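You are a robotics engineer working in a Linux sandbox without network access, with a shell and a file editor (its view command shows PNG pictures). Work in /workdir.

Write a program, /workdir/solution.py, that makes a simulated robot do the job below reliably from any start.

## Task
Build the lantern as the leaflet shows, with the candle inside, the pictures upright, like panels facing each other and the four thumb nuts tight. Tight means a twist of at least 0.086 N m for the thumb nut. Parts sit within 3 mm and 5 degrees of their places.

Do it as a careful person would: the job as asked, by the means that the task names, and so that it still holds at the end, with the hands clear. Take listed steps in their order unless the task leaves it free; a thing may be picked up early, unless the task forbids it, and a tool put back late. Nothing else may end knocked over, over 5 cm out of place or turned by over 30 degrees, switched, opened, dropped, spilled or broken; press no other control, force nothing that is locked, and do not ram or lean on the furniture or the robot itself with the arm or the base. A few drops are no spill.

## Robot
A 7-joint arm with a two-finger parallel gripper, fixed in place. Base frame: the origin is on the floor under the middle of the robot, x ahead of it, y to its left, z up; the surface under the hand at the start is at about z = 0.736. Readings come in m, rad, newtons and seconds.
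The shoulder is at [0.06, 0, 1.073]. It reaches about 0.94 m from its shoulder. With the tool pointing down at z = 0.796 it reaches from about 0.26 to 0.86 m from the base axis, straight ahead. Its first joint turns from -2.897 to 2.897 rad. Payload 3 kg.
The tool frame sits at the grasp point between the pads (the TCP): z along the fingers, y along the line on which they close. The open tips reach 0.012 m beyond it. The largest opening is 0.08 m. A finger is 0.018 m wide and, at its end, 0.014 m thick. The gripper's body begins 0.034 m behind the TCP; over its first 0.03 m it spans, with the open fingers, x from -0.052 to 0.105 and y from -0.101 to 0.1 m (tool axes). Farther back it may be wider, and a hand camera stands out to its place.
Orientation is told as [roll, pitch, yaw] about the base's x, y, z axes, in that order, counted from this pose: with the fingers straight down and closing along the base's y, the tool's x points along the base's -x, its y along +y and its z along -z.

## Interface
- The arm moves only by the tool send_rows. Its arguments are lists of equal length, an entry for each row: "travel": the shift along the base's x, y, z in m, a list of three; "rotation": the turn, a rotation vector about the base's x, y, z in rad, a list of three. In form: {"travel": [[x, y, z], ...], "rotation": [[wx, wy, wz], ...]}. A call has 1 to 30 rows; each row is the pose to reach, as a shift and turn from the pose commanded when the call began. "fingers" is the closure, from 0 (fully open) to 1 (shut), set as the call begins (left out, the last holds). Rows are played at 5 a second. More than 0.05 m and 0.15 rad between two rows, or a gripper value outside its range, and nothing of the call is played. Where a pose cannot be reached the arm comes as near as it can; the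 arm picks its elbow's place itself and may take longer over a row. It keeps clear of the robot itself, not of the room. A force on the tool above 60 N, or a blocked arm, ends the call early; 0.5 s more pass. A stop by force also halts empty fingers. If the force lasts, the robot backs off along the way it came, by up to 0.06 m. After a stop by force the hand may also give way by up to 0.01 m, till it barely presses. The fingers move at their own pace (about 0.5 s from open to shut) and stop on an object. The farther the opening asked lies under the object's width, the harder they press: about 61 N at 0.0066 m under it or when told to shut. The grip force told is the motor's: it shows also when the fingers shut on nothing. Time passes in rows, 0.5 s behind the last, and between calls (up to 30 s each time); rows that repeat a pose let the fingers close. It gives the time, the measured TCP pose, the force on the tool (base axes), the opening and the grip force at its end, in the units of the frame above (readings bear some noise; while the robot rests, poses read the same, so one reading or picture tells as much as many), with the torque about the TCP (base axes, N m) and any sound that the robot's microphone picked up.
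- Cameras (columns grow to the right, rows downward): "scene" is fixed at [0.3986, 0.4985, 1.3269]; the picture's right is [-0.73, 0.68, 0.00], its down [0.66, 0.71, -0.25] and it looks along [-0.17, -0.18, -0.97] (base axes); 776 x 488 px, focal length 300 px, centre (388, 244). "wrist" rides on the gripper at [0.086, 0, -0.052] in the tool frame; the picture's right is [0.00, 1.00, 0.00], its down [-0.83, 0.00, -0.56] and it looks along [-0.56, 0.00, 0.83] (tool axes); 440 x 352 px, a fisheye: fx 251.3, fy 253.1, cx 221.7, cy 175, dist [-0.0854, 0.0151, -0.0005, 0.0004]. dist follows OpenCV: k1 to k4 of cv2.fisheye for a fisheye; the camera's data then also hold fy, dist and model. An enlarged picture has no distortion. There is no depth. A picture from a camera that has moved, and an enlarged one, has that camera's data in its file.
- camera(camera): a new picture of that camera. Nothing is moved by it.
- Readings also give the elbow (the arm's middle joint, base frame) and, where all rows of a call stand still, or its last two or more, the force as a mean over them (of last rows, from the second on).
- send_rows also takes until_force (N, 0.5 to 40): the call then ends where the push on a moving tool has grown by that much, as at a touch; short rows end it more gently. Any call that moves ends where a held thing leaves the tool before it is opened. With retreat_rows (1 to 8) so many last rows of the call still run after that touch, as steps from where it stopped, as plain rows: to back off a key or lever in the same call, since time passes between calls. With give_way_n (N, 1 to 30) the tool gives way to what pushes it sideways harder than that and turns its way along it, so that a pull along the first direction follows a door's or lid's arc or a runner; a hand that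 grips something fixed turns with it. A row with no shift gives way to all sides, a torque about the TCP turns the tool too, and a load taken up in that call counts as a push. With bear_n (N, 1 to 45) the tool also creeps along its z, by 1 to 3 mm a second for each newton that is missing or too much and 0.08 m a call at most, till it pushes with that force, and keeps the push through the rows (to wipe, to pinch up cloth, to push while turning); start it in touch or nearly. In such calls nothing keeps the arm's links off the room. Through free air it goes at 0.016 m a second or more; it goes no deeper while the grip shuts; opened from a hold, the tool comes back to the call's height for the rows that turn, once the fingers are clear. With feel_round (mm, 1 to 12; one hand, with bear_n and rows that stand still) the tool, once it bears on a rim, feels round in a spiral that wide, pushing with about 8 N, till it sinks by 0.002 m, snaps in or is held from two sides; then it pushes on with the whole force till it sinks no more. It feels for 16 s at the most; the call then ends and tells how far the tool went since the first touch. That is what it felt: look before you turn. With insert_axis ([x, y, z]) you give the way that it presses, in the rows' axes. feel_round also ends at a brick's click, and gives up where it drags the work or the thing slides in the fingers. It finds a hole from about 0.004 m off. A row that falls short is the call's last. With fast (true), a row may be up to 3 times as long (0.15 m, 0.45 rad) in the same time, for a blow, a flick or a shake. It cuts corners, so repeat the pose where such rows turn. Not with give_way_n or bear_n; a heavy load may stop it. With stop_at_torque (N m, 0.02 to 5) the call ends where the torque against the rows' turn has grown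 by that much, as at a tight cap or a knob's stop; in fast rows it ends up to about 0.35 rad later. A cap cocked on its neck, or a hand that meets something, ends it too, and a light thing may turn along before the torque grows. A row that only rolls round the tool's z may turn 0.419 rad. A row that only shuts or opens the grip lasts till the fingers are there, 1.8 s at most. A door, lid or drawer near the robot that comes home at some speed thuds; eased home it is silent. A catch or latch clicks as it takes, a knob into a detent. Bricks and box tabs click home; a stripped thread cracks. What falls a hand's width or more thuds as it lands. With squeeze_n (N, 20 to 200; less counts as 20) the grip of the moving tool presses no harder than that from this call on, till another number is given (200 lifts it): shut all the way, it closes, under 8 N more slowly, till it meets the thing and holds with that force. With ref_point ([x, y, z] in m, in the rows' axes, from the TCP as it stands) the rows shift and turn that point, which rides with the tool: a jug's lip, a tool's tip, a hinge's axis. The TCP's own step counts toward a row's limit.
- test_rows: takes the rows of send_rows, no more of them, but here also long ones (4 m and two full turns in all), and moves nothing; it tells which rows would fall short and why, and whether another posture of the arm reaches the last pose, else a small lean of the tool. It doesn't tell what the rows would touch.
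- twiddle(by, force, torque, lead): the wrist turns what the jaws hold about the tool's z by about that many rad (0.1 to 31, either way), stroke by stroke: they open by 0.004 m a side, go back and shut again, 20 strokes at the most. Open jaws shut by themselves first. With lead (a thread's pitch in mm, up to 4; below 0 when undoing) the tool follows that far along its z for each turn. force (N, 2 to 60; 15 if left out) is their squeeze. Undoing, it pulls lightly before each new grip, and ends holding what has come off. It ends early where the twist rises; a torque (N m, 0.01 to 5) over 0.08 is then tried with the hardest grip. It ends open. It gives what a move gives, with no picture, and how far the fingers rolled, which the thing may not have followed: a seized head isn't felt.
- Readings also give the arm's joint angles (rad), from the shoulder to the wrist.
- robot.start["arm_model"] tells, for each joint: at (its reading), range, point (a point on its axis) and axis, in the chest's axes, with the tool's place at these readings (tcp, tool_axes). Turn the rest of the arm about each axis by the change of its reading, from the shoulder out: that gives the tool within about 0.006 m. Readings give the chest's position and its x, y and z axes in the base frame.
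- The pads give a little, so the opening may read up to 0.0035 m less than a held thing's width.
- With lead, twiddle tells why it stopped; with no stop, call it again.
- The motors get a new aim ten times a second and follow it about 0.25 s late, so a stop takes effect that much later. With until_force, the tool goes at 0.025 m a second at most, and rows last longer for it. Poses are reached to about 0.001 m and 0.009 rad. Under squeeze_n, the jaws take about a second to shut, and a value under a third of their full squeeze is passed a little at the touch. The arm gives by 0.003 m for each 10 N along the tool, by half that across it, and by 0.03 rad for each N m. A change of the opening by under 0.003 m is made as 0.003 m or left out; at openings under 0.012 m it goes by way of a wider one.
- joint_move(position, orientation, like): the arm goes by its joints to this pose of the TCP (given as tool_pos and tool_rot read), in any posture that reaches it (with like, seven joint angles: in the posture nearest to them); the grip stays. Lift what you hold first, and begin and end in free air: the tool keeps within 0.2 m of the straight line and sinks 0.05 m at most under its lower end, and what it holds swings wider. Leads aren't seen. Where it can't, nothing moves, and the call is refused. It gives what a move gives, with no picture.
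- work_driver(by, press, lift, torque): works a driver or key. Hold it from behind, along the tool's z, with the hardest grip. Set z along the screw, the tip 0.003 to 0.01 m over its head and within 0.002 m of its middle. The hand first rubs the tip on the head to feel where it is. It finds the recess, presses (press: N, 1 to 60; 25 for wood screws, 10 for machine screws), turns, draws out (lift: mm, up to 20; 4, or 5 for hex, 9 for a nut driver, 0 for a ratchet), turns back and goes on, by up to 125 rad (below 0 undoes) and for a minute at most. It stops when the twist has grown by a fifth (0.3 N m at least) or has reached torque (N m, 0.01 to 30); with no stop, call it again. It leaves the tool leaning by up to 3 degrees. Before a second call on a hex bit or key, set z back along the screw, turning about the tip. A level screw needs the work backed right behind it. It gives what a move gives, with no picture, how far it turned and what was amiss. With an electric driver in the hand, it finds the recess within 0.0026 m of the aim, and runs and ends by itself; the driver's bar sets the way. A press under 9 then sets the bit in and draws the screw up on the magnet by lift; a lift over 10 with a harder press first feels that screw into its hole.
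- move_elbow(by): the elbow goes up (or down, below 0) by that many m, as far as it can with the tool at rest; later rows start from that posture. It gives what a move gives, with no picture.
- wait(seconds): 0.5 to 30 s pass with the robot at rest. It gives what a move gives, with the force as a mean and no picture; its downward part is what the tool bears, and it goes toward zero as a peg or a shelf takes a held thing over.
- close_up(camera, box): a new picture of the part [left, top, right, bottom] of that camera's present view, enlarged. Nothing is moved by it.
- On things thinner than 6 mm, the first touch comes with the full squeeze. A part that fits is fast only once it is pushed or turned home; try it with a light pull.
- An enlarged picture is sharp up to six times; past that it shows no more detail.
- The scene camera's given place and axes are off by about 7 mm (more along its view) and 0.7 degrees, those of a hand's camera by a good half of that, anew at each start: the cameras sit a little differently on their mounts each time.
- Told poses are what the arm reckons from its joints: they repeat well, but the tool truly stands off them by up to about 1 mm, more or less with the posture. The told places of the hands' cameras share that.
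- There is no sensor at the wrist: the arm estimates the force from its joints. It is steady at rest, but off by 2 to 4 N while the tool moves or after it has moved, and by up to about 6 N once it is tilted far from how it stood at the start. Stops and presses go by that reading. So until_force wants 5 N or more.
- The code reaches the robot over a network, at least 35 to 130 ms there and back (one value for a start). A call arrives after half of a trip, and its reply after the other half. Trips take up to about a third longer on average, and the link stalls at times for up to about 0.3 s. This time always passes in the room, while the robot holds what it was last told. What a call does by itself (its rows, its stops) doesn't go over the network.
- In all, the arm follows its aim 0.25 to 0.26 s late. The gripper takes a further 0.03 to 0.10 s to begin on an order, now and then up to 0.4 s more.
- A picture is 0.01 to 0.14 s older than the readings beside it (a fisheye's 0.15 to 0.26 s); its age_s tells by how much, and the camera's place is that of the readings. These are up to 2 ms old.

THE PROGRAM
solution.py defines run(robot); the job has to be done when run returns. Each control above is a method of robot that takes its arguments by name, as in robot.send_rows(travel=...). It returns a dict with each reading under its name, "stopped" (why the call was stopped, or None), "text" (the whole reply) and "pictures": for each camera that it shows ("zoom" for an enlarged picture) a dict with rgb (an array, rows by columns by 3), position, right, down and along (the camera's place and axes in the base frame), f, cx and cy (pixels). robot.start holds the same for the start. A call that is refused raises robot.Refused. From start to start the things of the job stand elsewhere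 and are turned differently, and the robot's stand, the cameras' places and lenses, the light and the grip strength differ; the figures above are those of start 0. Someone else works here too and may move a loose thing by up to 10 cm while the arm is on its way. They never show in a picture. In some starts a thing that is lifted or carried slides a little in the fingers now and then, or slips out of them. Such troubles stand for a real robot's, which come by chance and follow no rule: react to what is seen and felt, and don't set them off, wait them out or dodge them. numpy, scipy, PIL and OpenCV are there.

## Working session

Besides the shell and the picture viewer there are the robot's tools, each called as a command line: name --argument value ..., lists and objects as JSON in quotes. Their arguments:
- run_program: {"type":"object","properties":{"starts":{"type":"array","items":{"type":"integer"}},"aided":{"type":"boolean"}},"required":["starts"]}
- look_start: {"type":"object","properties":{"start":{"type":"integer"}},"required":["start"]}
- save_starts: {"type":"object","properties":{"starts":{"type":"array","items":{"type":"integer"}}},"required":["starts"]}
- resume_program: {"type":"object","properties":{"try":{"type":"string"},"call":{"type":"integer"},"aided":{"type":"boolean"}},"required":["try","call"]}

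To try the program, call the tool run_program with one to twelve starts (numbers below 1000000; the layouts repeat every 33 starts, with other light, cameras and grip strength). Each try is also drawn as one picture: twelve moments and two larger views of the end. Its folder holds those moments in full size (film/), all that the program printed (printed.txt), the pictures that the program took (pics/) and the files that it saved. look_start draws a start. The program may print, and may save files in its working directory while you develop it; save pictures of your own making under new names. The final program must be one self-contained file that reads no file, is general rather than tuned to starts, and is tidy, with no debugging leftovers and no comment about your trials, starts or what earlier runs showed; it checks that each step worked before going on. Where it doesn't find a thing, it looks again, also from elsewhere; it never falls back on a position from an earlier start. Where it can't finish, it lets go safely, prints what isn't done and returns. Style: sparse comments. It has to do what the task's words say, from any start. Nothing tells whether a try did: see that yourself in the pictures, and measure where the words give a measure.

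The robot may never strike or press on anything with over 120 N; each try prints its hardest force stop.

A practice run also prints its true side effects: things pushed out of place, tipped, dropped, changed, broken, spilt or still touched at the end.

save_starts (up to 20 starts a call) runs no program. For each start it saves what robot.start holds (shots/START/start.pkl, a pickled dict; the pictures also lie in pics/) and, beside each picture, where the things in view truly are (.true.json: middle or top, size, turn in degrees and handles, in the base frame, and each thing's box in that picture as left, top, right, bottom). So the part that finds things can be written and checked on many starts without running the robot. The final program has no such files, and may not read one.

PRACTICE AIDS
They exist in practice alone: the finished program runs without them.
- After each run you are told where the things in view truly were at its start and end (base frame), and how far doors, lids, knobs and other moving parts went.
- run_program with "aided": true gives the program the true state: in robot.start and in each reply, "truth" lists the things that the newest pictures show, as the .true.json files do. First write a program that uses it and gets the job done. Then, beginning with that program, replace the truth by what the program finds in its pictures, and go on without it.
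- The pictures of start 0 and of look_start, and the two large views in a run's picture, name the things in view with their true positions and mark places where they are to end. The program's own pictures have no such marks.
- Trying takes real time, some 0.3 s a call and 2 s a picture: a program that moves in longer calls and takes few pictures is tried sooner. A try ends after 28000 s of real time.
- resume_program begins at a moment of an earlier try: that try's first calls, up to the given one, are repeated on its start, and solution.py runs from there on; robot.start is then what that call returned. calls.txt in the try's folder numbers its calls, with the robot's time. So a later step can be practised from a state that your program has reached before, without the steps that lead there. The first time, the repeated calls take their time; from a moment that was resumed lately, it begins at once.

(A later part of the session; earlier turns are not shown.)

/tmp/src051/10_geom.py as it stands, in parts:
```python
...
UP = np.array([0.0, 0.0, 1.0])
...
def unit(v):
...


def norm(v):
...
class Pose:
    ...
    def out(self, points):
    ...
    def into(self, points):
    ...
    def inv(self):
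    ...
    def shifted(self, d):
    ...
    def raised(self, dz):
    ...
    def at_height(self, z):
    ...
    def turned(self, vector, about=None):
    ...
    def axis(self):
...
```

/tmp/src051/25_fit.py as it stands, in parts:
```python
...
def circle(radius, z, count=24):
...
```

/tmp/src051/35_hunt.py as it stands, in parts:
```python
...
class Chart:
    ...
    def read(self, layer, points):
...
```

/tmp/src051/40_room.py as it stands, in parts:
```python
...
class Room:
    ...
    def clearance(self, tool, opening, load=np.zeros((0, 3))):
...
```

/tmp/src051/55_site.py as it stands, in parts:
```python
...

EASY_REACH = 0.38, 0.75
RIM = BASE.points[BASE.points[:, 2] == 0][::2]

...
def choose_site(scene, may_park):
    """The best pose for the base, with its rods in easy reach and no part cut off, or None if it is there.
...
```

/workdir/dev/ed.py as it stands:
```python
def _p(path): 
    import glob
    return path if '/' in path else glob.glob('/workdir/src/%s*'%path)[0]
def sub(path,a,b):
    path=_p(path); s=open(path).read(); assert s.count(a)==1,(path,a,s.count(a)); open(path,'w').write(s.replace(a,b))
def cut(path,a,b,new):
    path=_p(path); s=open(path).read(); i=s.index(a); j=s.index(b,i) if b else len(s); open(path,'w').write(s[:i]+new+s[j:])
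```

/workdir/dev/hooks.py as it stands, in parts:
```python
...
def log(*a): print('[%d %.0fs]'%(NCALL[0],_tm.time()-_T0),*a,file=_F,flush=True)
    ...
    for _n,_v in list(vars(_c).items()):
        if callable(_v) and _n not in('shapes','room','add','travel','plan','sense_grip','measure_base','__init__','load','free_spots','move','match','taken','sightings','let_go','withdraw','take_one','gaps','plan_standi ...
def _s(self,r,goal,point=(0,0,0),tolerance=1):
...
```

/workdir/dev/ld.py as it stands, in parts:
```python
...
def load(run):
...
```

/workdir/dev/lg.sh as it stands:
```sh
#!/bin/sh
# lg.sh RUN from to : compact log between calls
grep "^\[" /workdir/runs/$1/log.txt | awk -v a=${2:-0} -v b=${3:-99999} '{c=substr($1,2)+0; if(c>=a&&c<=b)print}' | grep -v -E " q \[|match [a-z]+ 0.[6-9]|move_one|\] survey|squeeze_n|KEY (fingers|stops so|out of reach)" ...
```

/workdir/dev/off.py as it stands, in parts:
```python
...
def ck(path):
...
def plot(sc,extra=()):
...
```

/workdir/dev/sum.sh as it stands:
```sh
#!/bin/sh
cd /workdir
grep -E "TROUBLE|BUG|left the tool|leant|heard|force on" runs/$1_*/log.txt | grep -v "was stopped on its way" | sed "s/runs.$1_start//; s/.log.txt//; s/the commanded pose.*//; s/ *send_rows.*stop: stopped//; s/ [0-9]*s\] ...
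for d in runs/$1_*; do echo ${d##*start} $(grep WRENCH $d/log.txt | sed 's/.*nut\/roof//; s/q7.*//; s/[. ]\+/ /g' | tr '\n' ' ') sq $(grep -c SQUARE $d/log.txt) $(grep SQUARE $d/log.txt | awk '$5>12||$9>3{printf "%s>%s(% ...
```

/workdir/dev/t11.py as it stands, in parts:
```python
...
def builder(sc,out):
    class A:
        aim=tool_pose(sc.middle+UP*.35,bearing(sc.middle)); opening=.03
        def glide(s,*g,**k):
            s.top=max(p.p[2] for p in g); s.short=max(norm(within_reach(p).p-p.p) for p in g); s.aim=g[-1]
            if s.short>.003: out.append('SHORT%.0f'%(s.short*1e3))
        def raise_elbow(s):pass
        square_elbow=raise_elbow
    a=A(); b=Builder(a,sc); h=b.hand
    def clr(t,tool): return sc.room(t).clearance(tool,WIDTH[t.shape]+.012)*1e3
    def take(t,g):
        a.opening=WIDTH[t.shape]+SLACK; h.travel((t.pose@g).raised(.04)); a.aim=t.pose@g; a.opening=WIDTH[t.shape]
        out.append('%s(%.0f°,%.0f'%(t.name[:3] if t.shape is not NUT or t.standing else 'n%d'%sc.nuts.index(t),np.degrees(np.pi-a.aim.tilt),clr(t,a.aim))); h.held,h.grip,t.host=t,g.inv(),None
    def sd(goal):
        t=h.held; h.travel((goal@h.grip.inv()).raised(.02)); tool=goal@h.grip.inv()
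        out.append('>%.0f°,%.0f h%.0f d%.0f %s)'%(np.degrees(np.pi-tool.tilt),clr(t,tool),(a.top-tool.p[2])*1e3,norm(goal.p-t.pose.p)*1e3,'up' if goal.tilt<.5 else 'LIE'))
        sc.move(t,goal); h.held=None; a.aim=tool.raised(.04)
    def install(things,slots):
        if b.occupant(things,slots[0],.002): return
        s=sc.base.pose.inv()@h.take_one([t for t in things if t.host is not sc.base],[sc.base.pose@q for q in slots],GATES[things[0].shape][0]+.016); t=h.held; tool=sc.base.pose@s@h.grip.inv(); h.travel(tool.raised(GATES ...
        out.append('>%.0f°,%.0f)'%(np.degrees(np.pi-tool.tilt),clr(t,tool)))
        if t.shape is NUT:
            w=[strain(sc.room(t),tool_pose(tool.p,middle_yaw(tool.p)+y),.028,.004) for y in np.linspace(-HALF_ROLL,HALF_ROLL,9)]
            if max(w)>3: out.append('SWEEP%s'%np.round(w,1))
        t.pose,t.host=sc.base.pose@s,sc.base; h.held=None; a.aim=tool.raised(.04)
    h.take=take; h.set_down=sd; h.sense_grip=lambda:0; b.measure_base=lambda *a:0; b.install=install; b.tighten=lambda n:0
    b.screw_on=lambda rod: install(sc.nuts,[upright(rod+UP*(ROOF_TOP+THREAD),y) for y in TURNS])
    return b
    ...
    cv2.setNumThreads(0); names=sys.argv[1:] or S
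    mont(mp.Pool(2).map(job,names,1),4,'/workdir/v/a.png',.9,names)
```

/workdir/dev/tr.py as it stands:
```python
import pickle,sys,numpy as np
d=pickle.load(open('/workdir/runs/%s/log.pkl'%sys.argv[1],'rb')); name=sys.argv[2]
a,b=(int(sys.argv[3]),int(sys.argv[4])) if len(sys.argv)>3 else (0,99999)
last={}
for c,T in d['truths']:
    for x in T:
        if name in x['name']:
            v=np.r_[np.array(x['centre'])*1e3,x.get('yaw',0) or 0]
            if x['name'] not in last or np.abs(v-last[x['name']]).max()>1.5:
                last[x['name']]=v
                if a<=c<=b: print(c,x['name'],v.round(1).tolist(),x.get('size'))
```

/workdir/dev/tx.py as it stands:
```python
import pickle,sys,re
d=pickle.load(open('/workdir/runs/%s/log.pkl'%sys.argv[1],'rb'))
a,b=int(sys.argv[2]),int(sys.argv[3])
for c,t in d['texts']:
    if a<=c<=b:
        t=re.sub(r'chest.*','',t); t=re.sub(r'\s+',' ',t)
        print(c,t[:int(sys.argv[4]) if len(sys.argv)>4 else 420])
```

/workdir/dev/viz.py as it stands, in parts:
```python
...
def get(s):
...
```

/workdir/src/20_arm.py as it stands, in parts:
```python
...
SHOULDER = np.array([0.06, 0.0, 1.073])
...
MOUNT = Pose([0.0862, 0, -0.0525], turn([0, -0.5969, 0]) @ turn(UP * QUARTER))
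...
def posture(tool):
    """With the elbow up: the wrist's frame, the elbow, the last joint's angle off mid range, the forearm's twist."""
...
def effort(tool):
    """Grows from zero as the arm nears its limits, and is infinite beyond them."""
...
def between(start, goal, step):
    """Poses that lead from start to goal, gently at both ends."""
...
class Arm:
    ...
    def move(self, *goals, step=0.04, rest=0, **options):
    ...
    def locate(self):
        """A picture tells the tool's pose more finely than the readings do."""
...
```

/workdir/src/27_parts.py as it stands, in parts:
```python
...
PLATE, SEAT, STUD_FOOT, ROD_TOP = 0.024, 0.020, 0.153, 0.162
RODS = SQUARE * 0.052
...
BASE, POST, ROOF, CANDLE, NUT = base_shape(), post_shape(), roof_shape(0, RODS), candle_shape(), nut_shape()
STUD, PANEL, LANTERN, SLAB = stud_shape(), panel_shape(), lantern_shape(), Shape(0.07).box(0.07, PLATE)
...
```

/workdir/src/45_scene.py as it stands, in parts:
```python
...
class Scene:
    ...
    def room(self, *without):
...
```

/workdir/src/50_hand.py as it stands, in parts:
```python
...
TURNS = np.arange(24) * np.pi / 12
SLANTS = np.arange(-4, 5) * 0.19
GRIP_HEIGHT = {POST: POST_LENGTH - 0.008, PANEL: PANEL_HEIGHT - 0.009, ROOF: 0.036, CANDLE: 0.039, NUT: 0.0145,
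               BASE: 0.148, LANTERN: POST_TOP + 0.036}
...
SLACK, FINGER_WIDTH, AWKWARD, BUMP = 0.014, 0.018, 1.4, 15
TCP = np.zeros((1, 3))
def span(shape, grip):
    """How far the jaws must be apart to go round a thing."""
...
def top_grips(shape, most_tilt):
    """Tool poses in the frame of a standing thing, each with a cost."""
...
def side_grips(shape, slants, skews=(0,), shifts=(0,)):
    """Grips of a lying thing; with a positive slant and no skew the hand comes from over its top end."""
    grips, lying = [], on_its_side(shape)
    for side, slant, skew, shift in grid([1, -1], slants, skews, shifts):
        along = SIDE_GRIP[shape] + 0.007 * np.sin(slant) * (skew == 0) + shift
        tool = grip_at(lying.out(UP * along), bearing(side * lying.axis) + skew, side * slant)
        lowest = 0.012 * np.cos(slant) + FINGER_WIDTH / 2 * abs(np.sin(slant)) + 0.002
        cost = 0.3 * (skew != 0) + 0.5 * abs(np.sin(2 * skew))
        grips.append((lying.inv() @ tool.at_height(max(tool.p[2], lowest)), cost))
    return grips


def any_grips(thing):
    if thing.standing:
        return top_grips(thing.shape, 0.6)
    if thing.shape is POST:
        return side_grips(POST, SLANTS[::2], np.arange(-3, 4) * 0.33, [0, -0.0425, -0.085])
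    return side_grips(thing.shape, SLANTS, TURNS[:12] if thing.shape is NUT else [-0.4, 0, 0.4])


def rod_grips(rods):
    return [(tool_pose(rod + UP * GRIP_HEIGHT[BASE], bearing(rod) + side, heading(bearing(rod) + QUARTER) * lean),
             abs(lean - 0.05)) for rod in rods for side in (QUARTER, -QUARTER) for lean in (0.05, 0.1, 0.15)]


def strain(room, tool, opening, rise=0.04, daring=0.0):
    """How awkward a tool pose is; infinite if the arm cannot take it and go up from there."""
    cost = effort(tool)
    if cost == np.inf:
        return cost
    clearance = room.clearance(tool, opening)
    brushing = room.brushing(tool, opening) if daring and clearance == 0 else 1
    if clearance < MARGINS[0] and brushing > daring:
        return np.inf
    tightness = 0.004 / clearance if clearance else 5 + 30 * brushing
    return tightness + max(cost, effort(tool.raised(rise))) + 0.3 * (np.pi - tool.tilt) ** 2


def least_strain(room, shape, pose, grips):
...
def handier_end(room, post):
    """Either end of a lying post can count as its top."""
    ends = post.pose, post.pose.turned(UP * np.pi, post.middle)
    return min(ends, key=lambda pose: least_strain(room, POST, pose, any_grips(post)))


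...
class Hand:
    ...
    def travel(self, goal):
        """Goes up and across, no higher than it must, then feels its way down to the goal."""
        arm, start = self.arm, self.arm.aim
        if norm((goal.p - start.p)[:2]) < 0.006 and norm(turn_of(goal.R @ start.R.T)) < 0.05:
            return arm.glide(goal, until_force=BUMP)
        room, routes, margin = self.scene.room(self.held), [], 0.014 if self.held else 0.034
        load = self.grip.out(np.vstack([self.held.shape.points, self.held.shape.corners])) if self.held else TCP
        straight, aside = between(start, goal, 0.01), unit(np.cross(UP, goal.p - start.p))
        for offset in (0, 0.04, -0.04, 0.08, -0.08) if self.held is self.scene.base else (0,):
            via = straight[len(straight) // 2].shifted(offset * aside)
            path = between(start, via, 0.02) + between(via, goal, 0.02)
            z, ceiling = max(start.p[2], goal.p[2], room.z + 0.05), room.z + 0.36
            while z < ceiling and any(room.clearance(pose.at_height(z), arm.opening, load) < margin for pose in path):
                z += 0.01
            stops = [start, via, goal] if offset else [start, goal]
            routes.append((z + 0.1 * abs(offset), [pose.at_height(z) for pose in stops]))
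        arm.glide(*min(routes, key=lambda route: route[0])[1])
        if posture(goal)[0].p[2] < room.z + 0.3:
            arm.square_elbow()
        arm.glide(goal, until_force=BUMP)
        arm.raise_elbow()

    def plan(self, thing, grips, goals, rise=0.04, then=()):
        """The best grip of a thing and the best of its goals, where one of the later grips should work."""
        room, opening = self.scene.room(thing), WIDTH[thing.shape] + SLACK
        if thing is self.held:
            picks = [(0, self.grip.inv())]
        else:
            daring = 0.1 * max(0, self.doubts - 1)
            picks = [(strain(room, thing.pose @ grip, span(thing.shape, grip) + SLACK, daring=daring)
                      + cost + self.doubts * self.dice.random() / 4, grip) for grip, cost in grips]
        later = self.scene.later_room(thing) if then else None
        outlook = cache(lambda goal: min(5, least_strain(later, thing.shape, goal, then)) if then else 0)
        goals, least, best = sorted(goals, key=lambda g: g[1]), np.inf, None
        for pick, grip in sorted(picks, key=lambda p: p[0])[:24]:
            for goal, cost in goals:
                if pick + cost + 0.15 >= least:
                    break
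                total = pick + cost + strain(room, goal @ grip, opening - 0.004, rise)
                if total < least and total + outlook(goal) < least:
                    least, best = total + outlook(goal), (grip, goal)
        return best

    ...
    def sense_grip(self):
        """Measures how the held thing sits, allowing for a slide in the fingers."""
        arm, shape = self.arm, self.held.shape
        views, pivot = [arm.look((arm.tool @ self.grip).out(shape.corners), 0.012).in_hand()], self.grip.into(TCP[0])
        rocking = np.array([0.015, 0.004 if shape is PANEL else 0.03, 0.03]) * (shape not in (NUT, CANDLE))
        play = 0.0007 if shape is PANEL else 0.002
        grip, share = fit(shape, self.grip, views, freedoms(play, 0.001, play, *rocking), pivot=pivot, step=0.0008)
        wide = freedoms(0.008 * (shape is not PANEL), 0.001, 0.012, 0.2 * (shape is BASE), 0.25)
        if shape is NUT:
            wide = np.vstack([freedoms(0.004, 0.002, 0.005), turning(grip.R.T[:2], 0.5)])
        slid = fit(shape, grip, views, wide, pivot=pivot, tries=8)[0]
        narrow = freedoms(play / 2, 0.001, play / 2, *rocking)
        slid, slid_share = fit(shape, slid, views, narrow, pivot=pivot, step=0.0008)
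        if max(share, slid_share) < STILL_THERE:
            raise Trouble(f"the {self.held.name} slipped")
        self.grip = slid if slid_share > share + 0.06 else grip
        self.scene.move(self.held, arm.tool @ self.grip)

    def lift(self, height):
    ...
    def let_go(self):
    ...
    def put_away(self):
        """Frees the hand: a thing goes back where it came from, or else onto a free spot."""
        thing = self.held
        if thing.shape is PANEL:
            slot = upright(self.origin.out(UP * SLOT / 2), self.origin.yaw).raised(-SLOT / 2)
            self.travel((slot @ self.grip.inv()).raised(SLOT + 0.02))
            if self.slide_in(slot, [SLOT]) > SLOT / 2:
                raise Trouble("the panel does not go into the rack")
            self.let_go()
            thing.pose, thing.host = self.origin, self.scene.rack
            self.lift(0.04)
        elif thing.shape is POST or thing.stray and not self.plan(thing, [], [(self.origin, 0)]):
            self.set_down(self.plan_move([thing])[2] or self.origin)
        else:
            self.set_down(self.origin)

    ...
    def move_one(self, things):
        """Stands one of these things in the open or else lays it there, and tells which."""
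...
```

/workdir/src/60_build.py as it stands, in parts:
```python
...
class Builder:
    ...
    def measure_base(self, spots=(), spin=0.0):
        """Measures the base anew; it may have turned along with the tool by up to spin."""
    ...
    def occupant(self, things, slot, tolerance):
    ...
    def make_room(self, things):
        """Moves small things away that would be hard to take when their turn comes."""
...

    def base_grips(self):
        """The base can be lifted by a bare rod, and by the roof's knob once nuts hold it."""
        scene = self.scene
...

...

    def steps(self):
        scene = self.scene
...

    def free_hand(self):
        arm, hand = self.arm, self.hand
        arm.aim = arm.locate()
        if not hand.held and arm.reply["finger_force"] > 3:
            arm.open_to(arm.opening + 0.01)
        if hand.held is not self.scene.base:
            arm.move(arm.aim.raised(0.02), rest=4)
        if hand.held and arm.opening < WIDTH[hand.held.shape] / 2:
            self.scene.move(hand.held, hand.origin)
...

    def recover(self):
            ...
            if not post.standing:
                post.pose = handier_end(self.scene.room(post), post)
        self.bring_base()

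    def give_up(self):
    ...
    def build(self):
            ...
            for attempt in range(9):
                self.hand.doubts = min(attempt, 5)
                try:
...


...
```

```bash
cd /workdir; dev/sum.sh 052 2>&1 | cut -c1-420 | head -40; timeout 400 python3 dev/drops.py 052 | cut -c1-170
```

```text
1134:[111] in row 7: the held thing left the tool; 
1134:[152] in row 4: the held thing left the tool; 
1134:[222] in row 4: the held thing left the tool; 
1134:[265] in row 7: the held thing left the tool; 
1134:[306] in row 4: the held thing left the tool; 
1134:[350] in row 10: the held thing left the tool; 
1134:[470] in row 15: the held thing left the tool; 
1134:[470]     KEY heard thud
1134:[602] TROUBLE install there is no way to take a post
1134:[630] TROUBLE install there is no way to take a post
1159:[218] in row 11: the held thing left the tool; 
1159:[218]     KEY heard thud
1159:[767] in row 5: the held thing left the tool; 
1159:[769]     KEY heard thud
1159:[988] TROUBLE find a nut was not found
1159:[1206] TROUBLE screw_on there is no way to take a nut
1159:[1236] TROUBLE screw_on there is no way to take a nut
1159:[1269] TROUBLE take the nut is not where it was
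1159:[1482] TROUBLE take the nut is not where it was
1159:[1711] TROUBLE find a nut was not found
1159:[1744] TROUBLE take the nut is not where it was
1159:[1777] TROUBLE take the nut is not where it was
1176:[645] in row 6: the held thing left the tool; 
1176:[645]     KEY heard thud
1185:[235] in row 6: the held thing left the tool; 
1185:[278] in row 8: the held thing left the tool; 
1185:[368] in row 6: the held thing left the tool; 
1185:[480] in row 5: the held thing left the tool; 
1185:[542] in row 5: the held thing left the tool; 
1185:[613] in row 6: the held thing left the tool; 
1185:[708] in row 6: the held thing left the tool; 
1195:[115] in row 4: the held thing left the tool; 
1198:[77] in row 6: the held thing left the tool; 
1198:[77]     KEY heard thud
1198:[147] TROUBLE install there is no way to take a candle
1198:[175] TROUBLE install there is no way to take a candle
1198:[204] TROUBLE install there is no way to take a candle
1198:[232] TROUBLE install there is no way to take a candle
1198:[260] TROUBLE install there is no way to take a candle
1198:[289] TROUBLE install there is no way to take a candle
052_start1134 111 lantern base [0.635, 0.46, 0.843] tool moved [-0.036, -0.039, 0.011] False -> [([0.614, 0.43, 0.831], [0.14, 0.14, 0.162])]
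052_start1134 152 lantern base [0.605, 0.424, 0.843] tool moved [0.001, 0.0, 0.094] False -> [([0.585, 0.41, 0.835], [0.14, 0.14, 0.162])]
052_start1134 222 lantern base [0.593, 0.404, 0.845] tool moved [0.012, -0.02, 0.022] False -> [([0.599, 0.395, 0.831], [0.14, 0.14, 0.162])]
052_start1134 265 thumb nut [0.528, 0.322, 0.759] tool moved [0.029, 0.004, 0.014] False -> []
052_start1134 306 lantern base [0.626, 0.381, 0.843] tool moved [0.004, -0.014, 0.021] False -> [([0.628, 0.376, 0.831], [0.14, 0.14, 0.162])]
052_start1134 350 thumb nut [0.528, 0.322, 0.759] tool moved [0.021, 0.021, 0.012] False -> []
052_start1134 470 grooved post [0.387, 0.506, 0.82] tool moved [0.233, -0.111, 0.167] True -> [([0.586, 0.491, 0.76], [0.02, 0.02, 0.125])]
052_start1159 218 grooved post [0.478, -0.371, 0.815] tool moved [-0.02, -0.091, 0.168] True -> [([0.467, -0.413, 0.815], [0.02, 0.02, 0.125])]
052_start1159 767 thumb nut [0.196, -0.691, 0.783] tool moved [-0.001, 0.001, 0.115] False -> [([0.167, -0.827, 0.014], [0.018, 0.018, 0.024])]
052_start1159 769 thumb nut [0.276, -0.623, 0.909] tool moved [0.0, -0.0, 0.02] True -> [([0.167, -0.827, 0.014], [0.018, 0.018, 0.024])]
052_start1176 645 thumb nut [0.649, -0.432, 0.77] tool moved [-0.0, 0.0, 0.151] True -> [([0.565, -0.473, 0.74], [0.018, 0.018, 0.024])]
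052_start1185 235 lantern base [0.591, -0.655, 0.839] tool moved [-0.112, -0.023, 0.002] False -> [([0.531, -0.665, 0.827], [0.14, 0.14, 0.162])]
052_start1185 278 lantern base [0.52, -0.662, 0.839] tool moved [0.002, -0.033, 0.011] False -> [([0.522, -0.686, 0.827], [0.14, 0.14, 0.162])]
052_start1185 368 lantern base [0.514, -0.703, 0.839] tool moved [-0.076, 0.024, 0.012] False -> [([0.497, -0.693, 0.827], [0.14, 0.14, 0.162])]
052_start1185 480 lantern base [0.487, -0.702, 0.84] tool moved [-0.071, 0.038, 0.011] False -> [([0.472, -0.685, 0.827], [0.14, 0.14, 0.162])]
052_start1185 542 lantern base [0.466, -0.694, 0.839] tool moved [-0.064, 0.022, 0.01] False -> [([0.453, -0.685, 0.827], [0.14, 0.14, 0.162])]
052_start1185 613 lantern base [0.448, -0.694, 0.839] tool moved [-0.075, 0.065, 0.001] False -> [([0.414, -0.659, 0.827], [0.14, 0.14, 0.162])]
052_start1185 708 lantern base [0.424, -0.683, 0.839] tool moved [-0.024, 0.075, 0.0] False -> [([0.406, -0.642, 0.827], [0.14, 0.14, 0.162])]
052_start1195 115 grooved post [0.292, 0.663, 0.809] tool moved [0.0, -0.0, 0.116] False -> []
052_start1198 77 battery candle [0.69, 0.429, 0.774] tool moved [-0.0, 0.0, 0.143] True -> [([0.78, 0.499, 0.76], [0.038, 0.038, 0.066])]
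052_start1204 292 grooved post [0.318, 0.704, 0.818] tool moved [0.0, -0.0, 0.108] False -> []
052_start1204 376 red lantern panel [0.401, 0.554, 0.815] tool moved [-0.001, -0.0, 0.097] False -> []
```

```bash
cd /workdir && W=170 dev/lg.sh 052_start1198 43 200 | grep -v -E "joint_move|SQUARE|rackshare|find$" | head -70; timeout 100 python3 dev/tr.py 052_start1198 candle
```

```text
[46] move_elbow {'by': 0.2} stop:  F [-1.0 0.6 0.4] w 0.0211 
[47] fit#1 take BASE 0.77 [0.8 0 0] [0 0 -2.3]
[51] LOWER short -0.3 at -0.2 [-0.2 0.2 1.5]
[55] fit#2 sense_grip BASE 0.85 [0 -0.2 -0.2] [0.3 -3.3 -2.8]
[55] fit#4 sense_grip BASE 0.83 [0 -0.1 0.5] [-1.4 -0.8 0]
[55] GRIP base mid [0.4 72.2 68.7] true-est [0.3 -0.5 -1.2]
[55] set_down
[58] fit#5 sense_grip BASE 0.85 [-0.1 -0.1 -0] [3.6 1.4 -2.8]
[58] fit#7 sense_grip BASE 0.83 [0 0 0.3] [-0.5 -0.2 0.1]
[58] GRIP base mid [0.6 71.8 69.0] true-est [-0.7 -0.9 -0.5]
[63] LOWER short 1.1 at 1.3 [-0.5 -0.1 -8.9]
[66] fit#8 measure_base BASE 0.84 [-0.1 1.1 0.9] [-0.6 0.8 -3.4]
[66] install
[66] plan candle tilt 0.00/0.00 clear 0.022/0.014
[66] take candle
[70] fit#9 take CANDLE 0.73 [-0.9 0.2 0] [0 0 0]
[74] LOWER short 0.6 at 0.6 [0.3 -1.2 1.7]
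[77] send_rows {} stop: stopped in row 6: the held thing left the tool; the commanded pose is now the measured one F [0.1 -1.0 0.1] w 0.0051 
[77] KEY heard thud
[77] TROUBLE install the arm was stopped on its way
[77] recover
[80] look_again
[107] match panel 0.53 [-0.4 0.1 -0]
[107] match candle 0.05 [-7.2 -3.5 0]
[107] sight candle tilt 0 dz 0.000 [0.23 0.15 0.36 0.12 0.12]
[107] sight candle tilt 1.6 dz 0.000 [0.17 0.21 0.18 0.19]
[107] sight candle tilt 0 dz 0.008 [0.11 0.14 0.1 0.11]
[107] sight candle tilt 1.6 dz 0.008 [0.32 0.21 0.13 0.15 0.19]
[107] sight candle tilt 0 dz 0.024 [0.11 0.09 0.1 0.12 0.08 0.1]
[107] sight candle tilt 1.6 dz 0.024 [0.13]
[107] sight candle tilt 0 dz 0.033 []
[107] sight candle tilt 1.6 dz 0.033 []
[114] fit#10 match CANDLE 0.36 [0.2 1.2 3.9] [0 0 0]
[114] inspect candle [140.5 522.7 772.6] 0.36 err 640.0
[121] fit#11 match CANDLE 0.25 [-2.6 1.9 -3.4] [0 0 56.8]
[121] inspect candle [404.7 528.1 766.7] 0.25 err 379.2
[147] sight candle tilt 0 dz 0.000 [0.23 0.14 0.18 0.17 0.14 0.14]
[147] sight candle tilt 1.6 dz 0.000 [0.68 0.58 0.14 0.15 0.26 0.17]
[147] match nut 0.58 [-0.3 0.1 0]
[147] match nut 0.59 [-0.6 -0.2 0]
[147] match nut 0.59 [-0.5 0.1 0]
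[147] match nut 0.56 [-0.3 -0.3 0]
[147] bring_base
[147] install
[147] plan candle None
[147] plan candle None
[147] TROUBLE install there is no way to take a candle
[147] recover
[149] look_again
[175] match panel 0.54 [0 0 0]
[175] match nut 0.58 [0.6 0.4 0]
[175] match nut 0.57 [0.5 0.1 0]
[175] match nut 0.54 [0.5 0.5 0]
[175] bring_base
[175] install
[175] plan candle None
[175] plan candle None
[175] TROUBLE install there is no way to take a candle
[175] recover
[177] look_again
[192] move_elbow {'by': 0.2} stop:  F [0.4 -0.5 1.3] w 0.0101 
1 battery candle [690.0, 428.0, 774.0, -33.0] [0.038, 0.038, 0.066]
77 battery candle [807.0, 494.0, 760.0, -11.0] [0.038, 0.038, 0.066]
78 battery candle [801.0, 495.0, 760.0, -11.0] [0.038, 0.038, 0.066]
79 battery candle [780.0, 499.0, 760.0, 169.0] [0.038, 0.038, 0.066]
```

```bash
cd /workdir && W=190 dev/lg.sh 052_start1134 470 710 | grep -v -E "joint_move|SQUARE|rackshare|find$|sight|match (nut|panel)|look_again|bring_base|recover" | head -70; timeout 100 python3 dev/tr.py 052_start1134 rack; ls runs/052_start1134/ck*.pkl | tr '\n' ' ' | sed 's/runs.052_start1134.//g'; cd dev; cat > t30.py <<'E'
from off import *
import glob
ims=[]
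for r,k in (('052_start1198',-1),('052_start1134',-8),('052_start1134',-1)):
    f=sorted(glob.glob('/workdir/runs/%s/ck*.pkl'%r),key=lambda s:int(s.split('ck')[-1][:-4]))[k]; print(f)
    sc=ck(f); ims.append(plot(sc))
    if '1198' in r:
        t=sc.candle; print(t.pose.p,t.pose.axis); room=sc.room(t)
        for g,c in any_grips(t):
            tool=t.pose@g; 
            if norm(posture(tool)[0].p-SHOULDER)<.73: print(tool.axis.round(2),round(norm(posture(tool)[0].p-SHOULDER),3),np.round(posture(tool)[2:],2),effort(tool),room.clearance(tool,span(CANDLE,g)+SLACK))
cv2.imwrite('/workdir/v/a.png',np.hstack(ims))
E
timeout 200 python3 t30.py
```

```text
[470] send_rows {} stop: stopped in row 15: the held thing left the tool; the commanded pose is now the measured one F [-2.1 0.3 -1.1] w 0 
[470] KEY heard thud
[470] TROUBLE install the arm was stopped on its way
[499] match post 0.16 [-5.0 5.4 0]
[499] install
[499] plan post tilt 0.00/0.00 clear 0.014/0.008
[499] take post
[503] fit#69 take POST 0.98 [0.8 0.2 0] [1.9 -0.7 4.2]
[507] LOWER short 0 at 0.2 [0.4 1.5 0]
[512] fit#70 sense_grip POST 0.88 [0.1 0.5 -0.4] [-1.2 0.3 -3.3]
[512] fit#72 sense_grip POST 0.88 [0 0 0] [-0.1 0.1 -0.8]
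[512] GRIP post mid [0.4 0.1 54.6] true-est [-0.7 0.3 0.8]
[514] fit#73 measure_base BASE 0.84 [0.4 -0.3 -0] [0.6 0.6 0]
[518] ALIGNED tool-axes [0 -0.4 0.9] [-0.2 0.6 0.2]
[520] LOWER short 0.5 at 0.7 [-0.2 1.4 -0.3]
[524] LOWER short 1.6 at 1.3 [-0.2 0.8 1.8]
[526] WIGGLED (0.0015,) [-0.2 -0.3 16.0]
[528] LOWER short 0 at 0.2 [-2.4 1.9 0.4]
[530] LOWER short 0.4 at 0.5 [-2.2 0.8 0.8]
[532] LOWER short 0.8 at 0.7 [-1.2 -0.2 3.2]
[535] fit#74 install POST 0.97 [0.6 0.5 0] [0 0 0.3]
[535] install
[535] plan post tilt 0.00/0.00 clear 0.014/0.008
[535] take post
[539] fit#75 take POST 0.96 [0.4 0.4 -0] [5.3 0.9 1.6]
[543] LOWER short -0.2 at -0.1 [0 0.5 0.3]
[548] fit#76 sense_grip POST 0.87 [0.4 0.4 -0] [-0.6 0.5 -5.5]
[548] fit#78 sense_grip POST 0.86 [0 0 0] [-0.2 0.1 -2.7]
[548] GRIP post mid [0.9 0 54.4] true-est [0.3 -0.3 -0.2]
[550] fit#79 measure_base BASE 0.89 [-0.2 0.3 -0.3] [-0.4 -0.2 2.8]
[552] ALIGNED tool-axes [-0.5 -0.1 -0.4] [-0.5 1.1 -5.1]
[554] LOWER short -1.0 at -1.3 [-1.6 0.6 0.1]
[558] LOWER short 1.9 at 2.2 [-1.0 1.2 0.5]
[560] WIGGLED (0.0015,) [-0.2 0.3 15.7]
[562] LOWER short 0 at 0.5 [-1.9 0.9 -1.1]
[564] LOWER short 0.2 at 0.7 [-3.3 0.8 0.4]
[566] LOWER short 0.8 at 0.8 [-2.8 1.6 2.1]
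[569] fit#80 install POST 0.91 [0 0.5 0] [0 0 0.6]
[569] install
[569] plan post tilt 0.00/0.00 clear 0.034/0.008
[569] take post
[574] fit#81 take POST 0.96 [0.4 -0.2 -0.1] [-0.9 -3.5 8.4]
[580] LOWER short 0.3 at 0.6 [0.2 0.6 2.9]
[585] fit#82 sense_grip POST 0.95 [0.2 0.7 0] [-0.7 0.8 -3.9]
[585] fit#84 sense_grip POST 0.93 [0 0 -0] [0.1 0 -0.3]
[585] GRIP post mid [0.7 0.1 55.2] true-est [-0.3 0 -0.3]
[587] fit#85 measure_base BASE 0.85 [-0.2 -0.2 -0.2] [0.3 0.5 1.8]
[589] ALIGNED tool-axes [0.1 0 0.1] [-2.9 1.1 -1.2]
[591] LOWER short -0.1 at 0 [-2.0 1.6 2.3]
[593] LOWER short 0.4 at 0.4 [-1.5 0.4 0.8]
[595] LOWER short -0.2 at 0.3 [-0.7 1.5 1.2]
[599] LOWER short 1.3 at 0.8 [-1.3 1.0 3.6]
[602] fit#86 install POST 0.96 [0.6 0.5 0] [0 0 2.1]
[602] install
[602] plan post None
[602] plan post None
[602] TROUBLE install there is no way to take a post
[630] install
[630] plan post None
[630] plan post None
[630] TROUBLE install there is no way to take a post
[658] install
[658] plan post None
[658] plan post tilt 0.38/0.38 clear 0.004/0.014
[658] take post
[664] fit#87 take POST 0.93 [0.2 0 0] [0 0 0]
[668] LOWER short 0 at -0.5 [-1.3 0.3 -0.2]
[672] fit#88 sense_grip POST 0.48 [0.6 1.0 0.8] [2.4 24.4 16.4]
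[672] fit#90 sense_grip POST 0.50 [0 0.1 0] [11.3 -4.2 -1.0]
[672] GRIP post mid [41.5 1.9 -10.3] true-est [20.2 -2.6 -10.6]
11 parts rack [461.0, 566.0, 766.0, -4.0] [0.18, 0.18, 0.033]
218 parts rack [459.0, 569.0, 766.0, -4.0] [0.18, 0.18, 0.033]
ck139.pkl ck187.pkl ck250.pkl ck293.pkl ck335.pkl ck378.pkl ck407.pkl ck41.pkl ck459.pkl ck499.pkl ck535.pkl ck569.pkl ck602.pkl ck630.pkl ck658.pkl /workdir/runs/052_start1198/ck345.pkl
[0.7741 0.4665 0.7587] [0.2035 0.9791 0.    ]
[ 0.39  0.57 -0.72] 0.715 [0.42 0.82] inf 0
[ 0.14  0.67 -0.72] 0.723 [0.6  0.91] inf 0
[ 0.31  0.44 -0.84] 0.718 [-0.13  0.42] inf 0
[ 0.39  0.57 -0.72] 0.715 [-2.72  0.82] inf 0
[ 0.14  0.67 -0.72] 0.723 [-2.54  0.91] inf 0
[ 0.31  0.44 -0.84] 0.718 [3.02 0.42] inf 0
/workdir/runs/052_start1134/ck407.pkl
/workdir/runs/052_start1134/ck658.pkl
```

View /workdir/v/a.png

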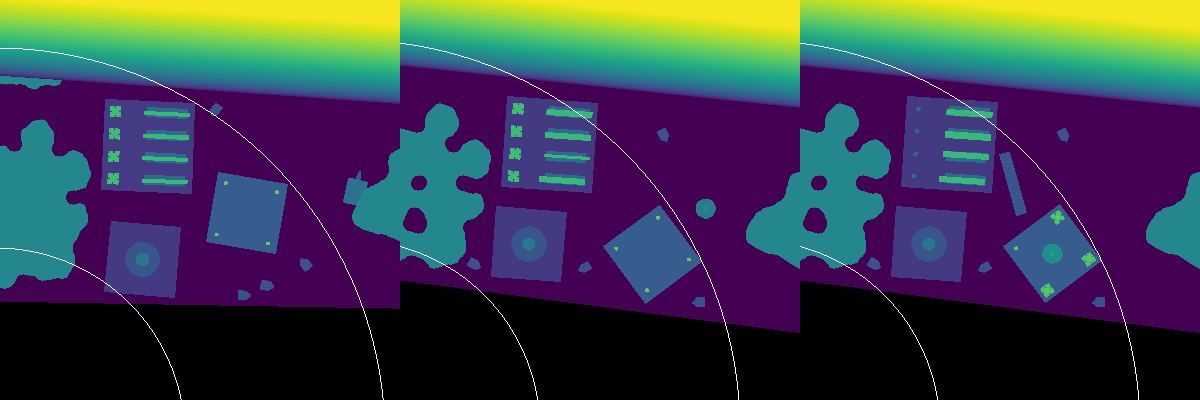

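```bash
cd /workdir && W=190 dev/lg.sh 052_start1134 672 710 | head -24; timeout 100 python3 dev/tx.py 052_start1134 665 684 230 | sed -E 's/mean force: \[[^]]*\]//; s/ft_torque: \[[^]]*\]//;s/joint an.*//'; python3 - <<'E'
import pickle,numpy as np
d=pickle.load(open('/workdir/runs/052_start1134/log.pkl','rb'))
for c,T in d['truths']:
    if 664<=c<=684:
        print(c,[(x['centre'],x.get('yaw')) for x in T if 'post' in x['name'] and x['centre'][1]>.44])
E
cd dev; timeout 200 python3 sf.py 052_start1134 87 88 90
```

```text
[672] fit#88 sense_grip POST 0.48 [0.6 1.0 0.8] [2.4 24.4 16.4]
[672] fit#90 sense_grip POST 0.50 [0 0.1 0] [11.3 -4.2 -1.0]
[672] GRIP post mid [41.5 1.9 -10.3] true-est [20.2 -2.6 -10.6]
[672] plan post None
[672] plan post None
[672] set_down
[673] SQUARE 15 15 dq 0.00 dt 0 q6 0.70
[674] TROUBLE set_down the arm was stopped on its way
[674] recover
[676] put_away
[676] plan post None
[676] plan post None
[676] set_down
[678] TROUBLE set_down the arm was stopped on its way
[678] recover
[680] put_away
[680] plan post None
[680] plan post None
[680] set_down
[681] TROUBLE set_down the arm was stopped on its way
[681] recover
[683] put_away
[683] plan post None
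[683] plan post None
665 time: 1163.0 tool_pos: [0.5743, 0.5318, 0.7992] tool_rot: [-0.003, -0.378, 2.831] contact_force: [-0.2, -0.2, -0.5]   grip_width: 0.0783 finger_force: 0.0 
667 time: 1165.5 tool_pos: [0.5745, 0.5315, 0.766] tool_rot: [-0.003, -0.378, 2.831] contact_force: [-1.3, 0.3, -0.2]   grip_width: 0.0783 finger_force: 0.0 
669 time: 1167.8 tool_pos: [0.5744, 0.5315, 0.766] tool_rot: [-0.003, -0.38, 2.831] contact_force: [-1.2, 0.7, 0.0]   grip_width: 0.0201 finger_force: 23.1 
671 time: 1169.8 tool_pos: [0.5748, 0.5319, 0.7954] tool_rot: [-0.003, -0.38, 2.831] contact_force: [-1.2, -0.1, -1.2]   grip_width: 0.0201 finger_force: 22.7 
673 time: 1176.3 tool_pos: [0.6018, 0.5513, 0.8901] tool_rot: [-0.01, -0.403, 1.597] contact_force: [-0.5, 0.9, -0.9]   grip_width: 0.0201 finger_force: 23.1 
674 time: 1179.5 tool_pos: [0.6021, 0.552, 0.8416] tool_rot: [0.005, -0.403, 1.592] contact_force: [-1.4, 1.2, 2.1]  grip_width: 0.02 finger_force: 23.4 
676 time: 1181.2 tool_pos: [0.6021, 0.5513, 0.8614] tool_rot: [-0.011, -0.401, 1.599] contact_force: [-1.0, -1.1, -0.3]   grip_width: 0.02 finger_force: 22.8 
677 time: 1184.7 tool_pos: [0.5747, 0.5318, 0.9011] tool_rot: [-0.028, -0.403, 1.857] contact_force: [1.1, 2.2, -0.2]   grip_width: 0.02 finger_force: 22.4 
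678 time: 1187.9 tool_pos: [0.5755, 0.5313, 0.851] tool_rot: [-0.014, -0.403, 1.861] contact_force: [-1.5, 1.1, 1.5]  grip_width: 0.02 finger_force: 23.2 
680 time: 1189.5 tool_pos: [0.5745, 0.5322, 0.8715] tool_rot: [-0.026, -0.405, 1.866] contact_force: [-2.1, -0.3, 0.7]   grip_width: 0.02 finger_force: 22.7 
681 time: 1192.4 tool_pos: [0.5745, 0.5321, 0.8526] tool_rot: [-0.019, -0.4, 1.862] contact_force: [-0.5, -0.4, 4.2]  grip_width: 0.02 finger_force: 22.6 
683 time: 1194.0 tool_pos: [0.5745, 0.5317, 0.8718] tool_rot: [-0.026, -0.404, 1.864] contact_force: [-1.0, 0.7, 1.3]   grip_width: 0.02 finger_force: 23.1 
684 time: 1197.0 tool_pos: [0.5757, 0.5312, 0.8514] tool_rot: [-0.016, -0.4, 1.86] contact_force: [-1.2, 1.5, 4.1]  grip_width: 0.02 finger_force: 22.8 
664 [([0.586, 0.491, 0.76], -165.0)]
665 [([0.586, 0.491, 0.76], -165.0)]
666 [([0.586, 0.491, 0.76], -165.0)]
667 [([0.586, 0.491, 0.76], -165.0)]
668 [([0.586, 0.491, 0.76], -165.0)]
669 [([0.636, 0.513, 0.762], -107.0)]
670 [([0.636, 0.513, 0.762], -107.0)]
671 [([0.637, 0.513, 0.792], -107.0)]
672 [([0.637, 0.513, 0.792], -107.0)]
673 [([0.605, 0.487, 0.885], -178.0)]
674 [([0.605, 0.488, 0.837], -178.0)]
675 [([0.604, 0.488, 0.837], -178.0)]
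676 [([0.605, 0.487, 0.857], -178.0)]
677 [([0.593, 0.47, 0.896], -164.0)]
678 [([0.594, 0.47, 0.846], -163.0)]
679 [([0.594, 0.47, 0.846], -163.0)]
680 [([0.593, 0.47, 0.866], -163.0)]
681 [([0.593, 0.47, 0.848], -163.0)]
682 [([0.593, 0.47, 0.848], -163.0)]
683 [([0.593, 0.47, 0.867], -164.0)]
684 [([0.594, 0.469, 0.847], -164.0)]
```

View /workdir/v/a.png

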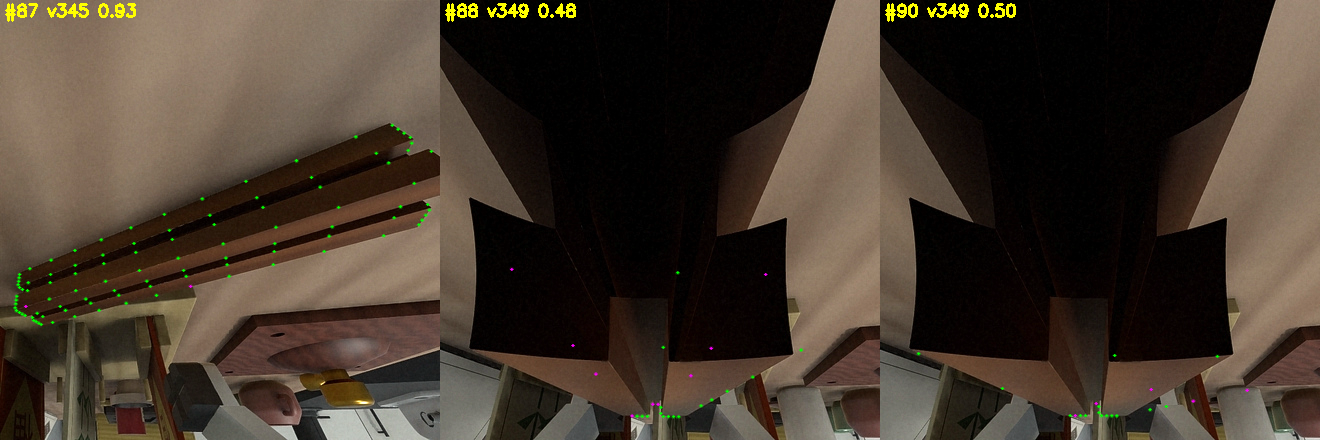

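```bash
cd /workdir && cp -r src /tmp/src052 && cp -r src dev/src052_backup && PYTHONPATH=dev python3 - <<'E'
from ed import *
open('src/55_site.py','a').write('''
def dragged(pose, handle, step):
    """The base swings in behind the point that it is pulled by."""
    hitch = pose.out(handle)
    return pose.turned(np.cross(unit(hitch - pose.p), step) / TRAIL, hitch).shifted(step)


def pulls_toward(scene, site, handles):
    """Handles and steps that slide the base nearer to its site and past other things, the best first."""
    start, gaps = scene.base.pose, np.minimum(scene.room(scene.base).gaps, scene.inland + 0.01)

    def miss(*poses):
        crowding = np.maximum(0, 0.01 - scene.chart.read(gaps, np.array([pose.out(RIM) for pose in poses])))
        return norm(poses[-1].out(RODS) - site.out(RODS)).mean() + 200 * np.square(crowding).sum(1).mean()

    pulls = [(miss(dragged(start, handle, step / 2), dragged(start, handle, step)), handle, step)
             for handle in handles for length in (0.012, 0.025, 0.04, 0.06) for step in circle(length, 0)]
    worthwhile = miss(start) - 0.003
    return [pull[1:] for pull in sorted(pulls, key=lambda pull: pull[0]) if pull[0] < worthwhile]

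''')
sub('55','EASY_REACH = 0.38, 0.75\n','EASY_REACH, TRAIL = (0.38, 0.75), 0.2\n')
cut('60','    def base_grips(self):','    def steps(self):','''    def handles(self):
        """The base can be taken by a bare rod, and by the roof's knob once nuts hold it."""
        scene = self.scene
        if scene.base.shape is LANTERN:
            return [np.zeros(3)] if sum(nut.host is scene.base for nut in scene.nuts) > 1 else []
        return [rod for rod in RODS if not self.occupant(scene.posts, Pose(rod + UP * SEAT), 0.01)]

    def pull_base(self, site):
        """Slides the base one step, as it is too heavy for a weak grip, and tells whether there was one to make."""
        arm, hand, base = self.arm, self.hand, self.scene.base
        for handle, step in pulls_toward(self.scene, site, self.handles()):
            grips = [(grip.shifted(handle), cost) for grip, cost in top_grips(base.shape, 0.4)]
            plan = hand.plan(base, grips, [(base.pose.shifted(step), 0)])
            if plan:
                hand.take(base, plan[0])
                arm.glide(arm.aim.shifted(step), until_force=BUMP)
                hand.let_go()
                self.scene.move(base, dragged(base.pose, handle, step))
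                hand.lift(0.04)
                self.measure_base()
                return True
        return False

    def bring_base(self):
        scene = self.scene
        for may_park in (True, False):
            scene.site = choose_site(scene, may_park) if self.handles() else None
            if not scene.site:
                return
            self.make_room(scene.things)
            for _ in range(14):
                if not self.pull_base(scene.site):
                    break
        scene.site = None

''')
sub('dev/t11.py',"""            if s.short>.003: out.append('SHORT%.0f'%(s.short*1e3))
""","""            if s.short>.003: out.append('SHORT%.0f'%(s.short*1e3))
        def open_to(s,w): s.opening=w
""")
sub('dev/t11.py',"""b.measure_base=lambda *a:0; ""","""b.measure_base=mb; """)
sub('dev/t11.py',"""    h.take=take;""","""    rng=np.random.default_rng(1); pb=b.pull_base
    def mb():
        g=sc.chart.read(sc.room(sc.base).gaps,sc.base.pose.out(RIM)).min()
        if g<=0: out.append('TOUCH')
        sc.move(sc.base,sc.base.pose.turned(UP*rng.normal(0,.02),a.aim.p))
    def pull(site):
        r=pb(site)
        if not r: out.append('Site%.0f'%(1e3*norm(site.out(RODS)-sc.base.pose.out(RODS)).max()))
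        return r
    b.pull_base=pull
    h.take=take;""")
E
tail -c 300 src/55_site.py | cat -A | tail -5; cd dev; timeout 580 python3 t11.py 30 0 2 3 4 6 8 9 10 11 12 13 14
```

```text
 step / 2), dragged(start, handle, step)), handle, step)$
             for handle in handles for length in (0.012, 0.025, 0.04, 0.06) for step in circle(length, 0)]$
    worthwhile = miss(start) - 0.003$
    return [pull[1:] for pull in sorted(pulls, key=lambda pull: pull[0]) if pull[0] < worthwhile]$
$
0 22 moves 21 early baca tight 6 Site7
30 47 moves 33 early n3bababacan0n2n3babababababaca tight 5 Site18 Site5
2 25 moves 24 early n2n3bababaca tight 5 Site3
3 24 moves 25 early babacaca tight 4 Site5
4 26 moves 23 early n1n3bababaca tight 6 Site3
8 29 moves 26 early can2bababacan3 tight 5 Site7
6 32 moves 27 early can0n1bababababaca tight 6 Site2
10 25 moves 23 early babaca tight 4 Site6
9 31 moves 25 early can2bababaca tight 6 Site6
11 31 moves 24 early can2bababaca tight 5 Site2
12 29 moves 27 early n0n1babababacaca tight 4 Site5
14 32 moves 29 early n0n1n2bababababababacan3 tight 4 Site3
13 50 moves 30 early can0n1n2n3bababan1bacan1 tight 6 Site6 Site10 SHORT4
```

```bash
cd /workdir && PYTHONPATH=dev python3 - <<'E'
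from ed import *
cut('50','def rod_grips','def strain','')
sub('50','''        grips.append((lying.inv() @ tool.at_height(max(tool.p[2], lowest)), cost))
''','''        grip = lying.inv() @ tool.at_height(max(tool.p[2], lowest))
        in_hand = grip.into(shape.points)
        if in_hand[:, 2].min() > -0.032 and norm(in_hand - MOUNT.p).min() > 0.035:
            grips.append((grip, cost))
''')
sub('50','''        return side_grips(POST, SLANTS[::2], np.arange(-3, 4) * 0.33, [0, -0.0425, -0.085])
    return side_grips(thing.shape, SLANTS, TURNS[:12] if thing.shape is NUT else [-0.4, 0, 0.4])
''','''        return side_grips(POST, SLANTS, SKEWS, [0, -0.0425, -0.085])
    return side_grips(thing.shape, SLANTS, TURNS[:12] if thing.shape is NUT else SKEWS[1:-1])
''')
sub('50','SLANTS = np.arange(-4, 5) * 0.19\n','SLANTS, SKEWS = np.arange(-4, 5) * 0.19, np.arange(-3, 4) * 0.33\n')
sub('50','''least_strain(room, POST, pose, any_grips(post)))''','''least_strain(room, POST, pose, side_grips(POST, SLANTS[6:])))''')
cut('50','''        room, routes, margin =''','''        if posture(goal)[0].p[2]''','''        room, margin, path = self.scene.room(self.held), 0.014 if self.held else 0.034, between(start, goal, 0.02)
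        load = self.grip.out(np.vstack([self.held.shape.points, self.held.shape.corners])) if self.held else TCP
        z, ceiling = max(start.p[2], goal.p[2], room.z + 0.05), room.z + 0.36
        while z < ceiling and any(room.clearance(pose.at_height(z), arm.opening, load) < margin for pose in path):
            z += 0.01
        arm.glide(start.at_height(z), goal.at_height(z))
''')
sub('50','''            picks = [(0, self.grip.inv())]
        else:
            daring = 0.1 * max(0, self.doubts - 1)
''','''            picks, leeway = [(0, self.grip.inv())], 0.005
        else:
            daring, leeway = 0.1 * max(0, self.doubts - 1), 0
''')
sub('50','strain(room, goal @ grip, opening - 0.004, rise)','strain(room, goal.raised(leeway) @ grip, opening - 0.004, rise)')
sub('50','0.001, 0.012, 0.2 * (shape is BASE), 0.25)','0.001, 0.012, 0, 0.25)')
sub('50','''        if thing.shape is PANEL:
            slot =''','''        if thing.shape is PANEL:
            slot =''')
cut('60','''        arm.aim = arm.locate()
        if not hand.held and''','''        if hand.held and arm.opening''','''        arm.aim = arm.locate()
        if hand.held in (None, self.scene.base) and arm.reply["finger_force"] > 3:
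            hand.let_go()
        arm.move(arm.aim.raised(0.02), rest=4)
''')
sub('60','''                post.pose = handier_end(self.scene.room(post), post)
''','''                post.pose = handier_end(self.scene.room(post), post)
                self.hand.move_one([post])
''')
sub('60','min(attempt, 5)','attempt')
E
sed -i "s/'base_grips'/'handles'/" dev/hooks.py; cat dev/e7.py; cat dev/build.sh; cd dev; timeout 560 python3 t11.py 15 16 17 20 21 25 26 29 31 32 30:1 30:2 13:1 14:1 12:1 6:1 9:1 11:1
```

```text
def main(robot):
    import os
    S=int(os.getcwd().split('start')[-1]); rng=np.random.default_rng(S+int(os.getcwd().split('/')[-1][:3]))
    arm=Arm(robot); b=Builder(arm,Scene(arm)); sc=b.scene; h=b.hand
    todo={CANDLE:0 if S%3==0 else -1,POST:rng.integers(4) if S%3 else -1,NUT:rng.integers(2,4)}; travel=h.travel; play=arm.play
    def drop_play(poses,**k):
        arm.play=play; n=max(3,int(len(poses)*rng.uniform(.25,.7))); play(poses[:n]); log('INJECT',h.held.name,n,len(poses),mm(arm.tool.p))
        arm.open_to(arm.opening+.008); arm.move(arm.aim,rest=3); arm.move(arm.aim.raised(.02),rest=3); arm.shut(200); return True
    def tr(goal):
        t=h.held
        if t and todo.get(t.shape,-1)==sum(o.shape is t.shape and o.host is sc.base for o in sc.things): todo[t.shape]=-1; arm.play=drop_play
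        travel(goal)
    h.travel=tr; so=b.screw_on; forced=[S%2==0]
    def screw(rod):
        global choose_site
        if forced[0] and sum(bool(n.host) for n in sc.nuts)==2:
            forced[0]=False; gaps=np.minimum(sc.room(sc.base).gaps,sc.inland); cs=choose_site
            opts=[upright(sc.base.pose.p+.05*heading(a),sc.base.pose.yaw+.3) for a in TURNS]; opts=[p for p in opts if norm((p.out(RODS)-SHOULDER)[:,:2]).max()<.76]
            q=[None,max(opts,key=lambda p:sc.chart.read(gaps,p.out(RIM)).min())]; choose_site=lambda *a:q.pop(); log('FORCED MOVE')
            try: b.bring_base()
            finally: choose_site=cs
        so(rod)
    b.screw_on=screw
    b.build()
#!/bin/sh
cd /workdir
if [ -z "$1" ]; then cat src/*.py > solution.py; else cat src/*.py dev/hooks.py dev/$1.py > solution.py; fi
python3 -m py_compile solution.py
15 23 moves 25 early n3bababaca tight 4 Site8
16 28 moves 27 early can2bababababacan3 tight 5 Site9
17 18 moves 23 early n1n3babaca tight 7 Site5
21 23 moves 25 early n3babababaca tight 6 Site4
20 39 moves 26 early can0n2n3bababaca tight 4 Site9
25 21 moves 25 early n1babababaca tight 5 Site5
26 26 moves 24 early n0n2babaca tight 6 Site5
31 19 moves 24 early n1n2babaca tight 4 Site5
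29 32 moves 25 early n0n1n2babacaca tight 5 Site9 SHORT9
32 18 moves 23 early bababaca tight 6 Site4
30:1 33 moves 31 early babacan0n2n3babababababaca tight 7 Site3 Site2
30:2 38 moves 37 early bacan0n2n3babababababaca tight 5 Site4 Site6 TROUBLE0 no way to tak; TOUCH Site21 Site9
13:1 42 moves 29 early can0n1n2n3babababababaca tight 8 Site5 Site5 SHORT4
14:1 29 moves 30 early can0n1n2bababababababacan3 tight 4 Site3
12:1 21 moves 27 early n0n1babababacaca tight 5 Site5
6:1 25 moves 27 early can0n1bababababaca tight 6 Site2
11:1 21 moves 24 early can2bababaca tight 5 Site2
9:1 28 moves 25 early can2bababaca tight 6 Site6
```

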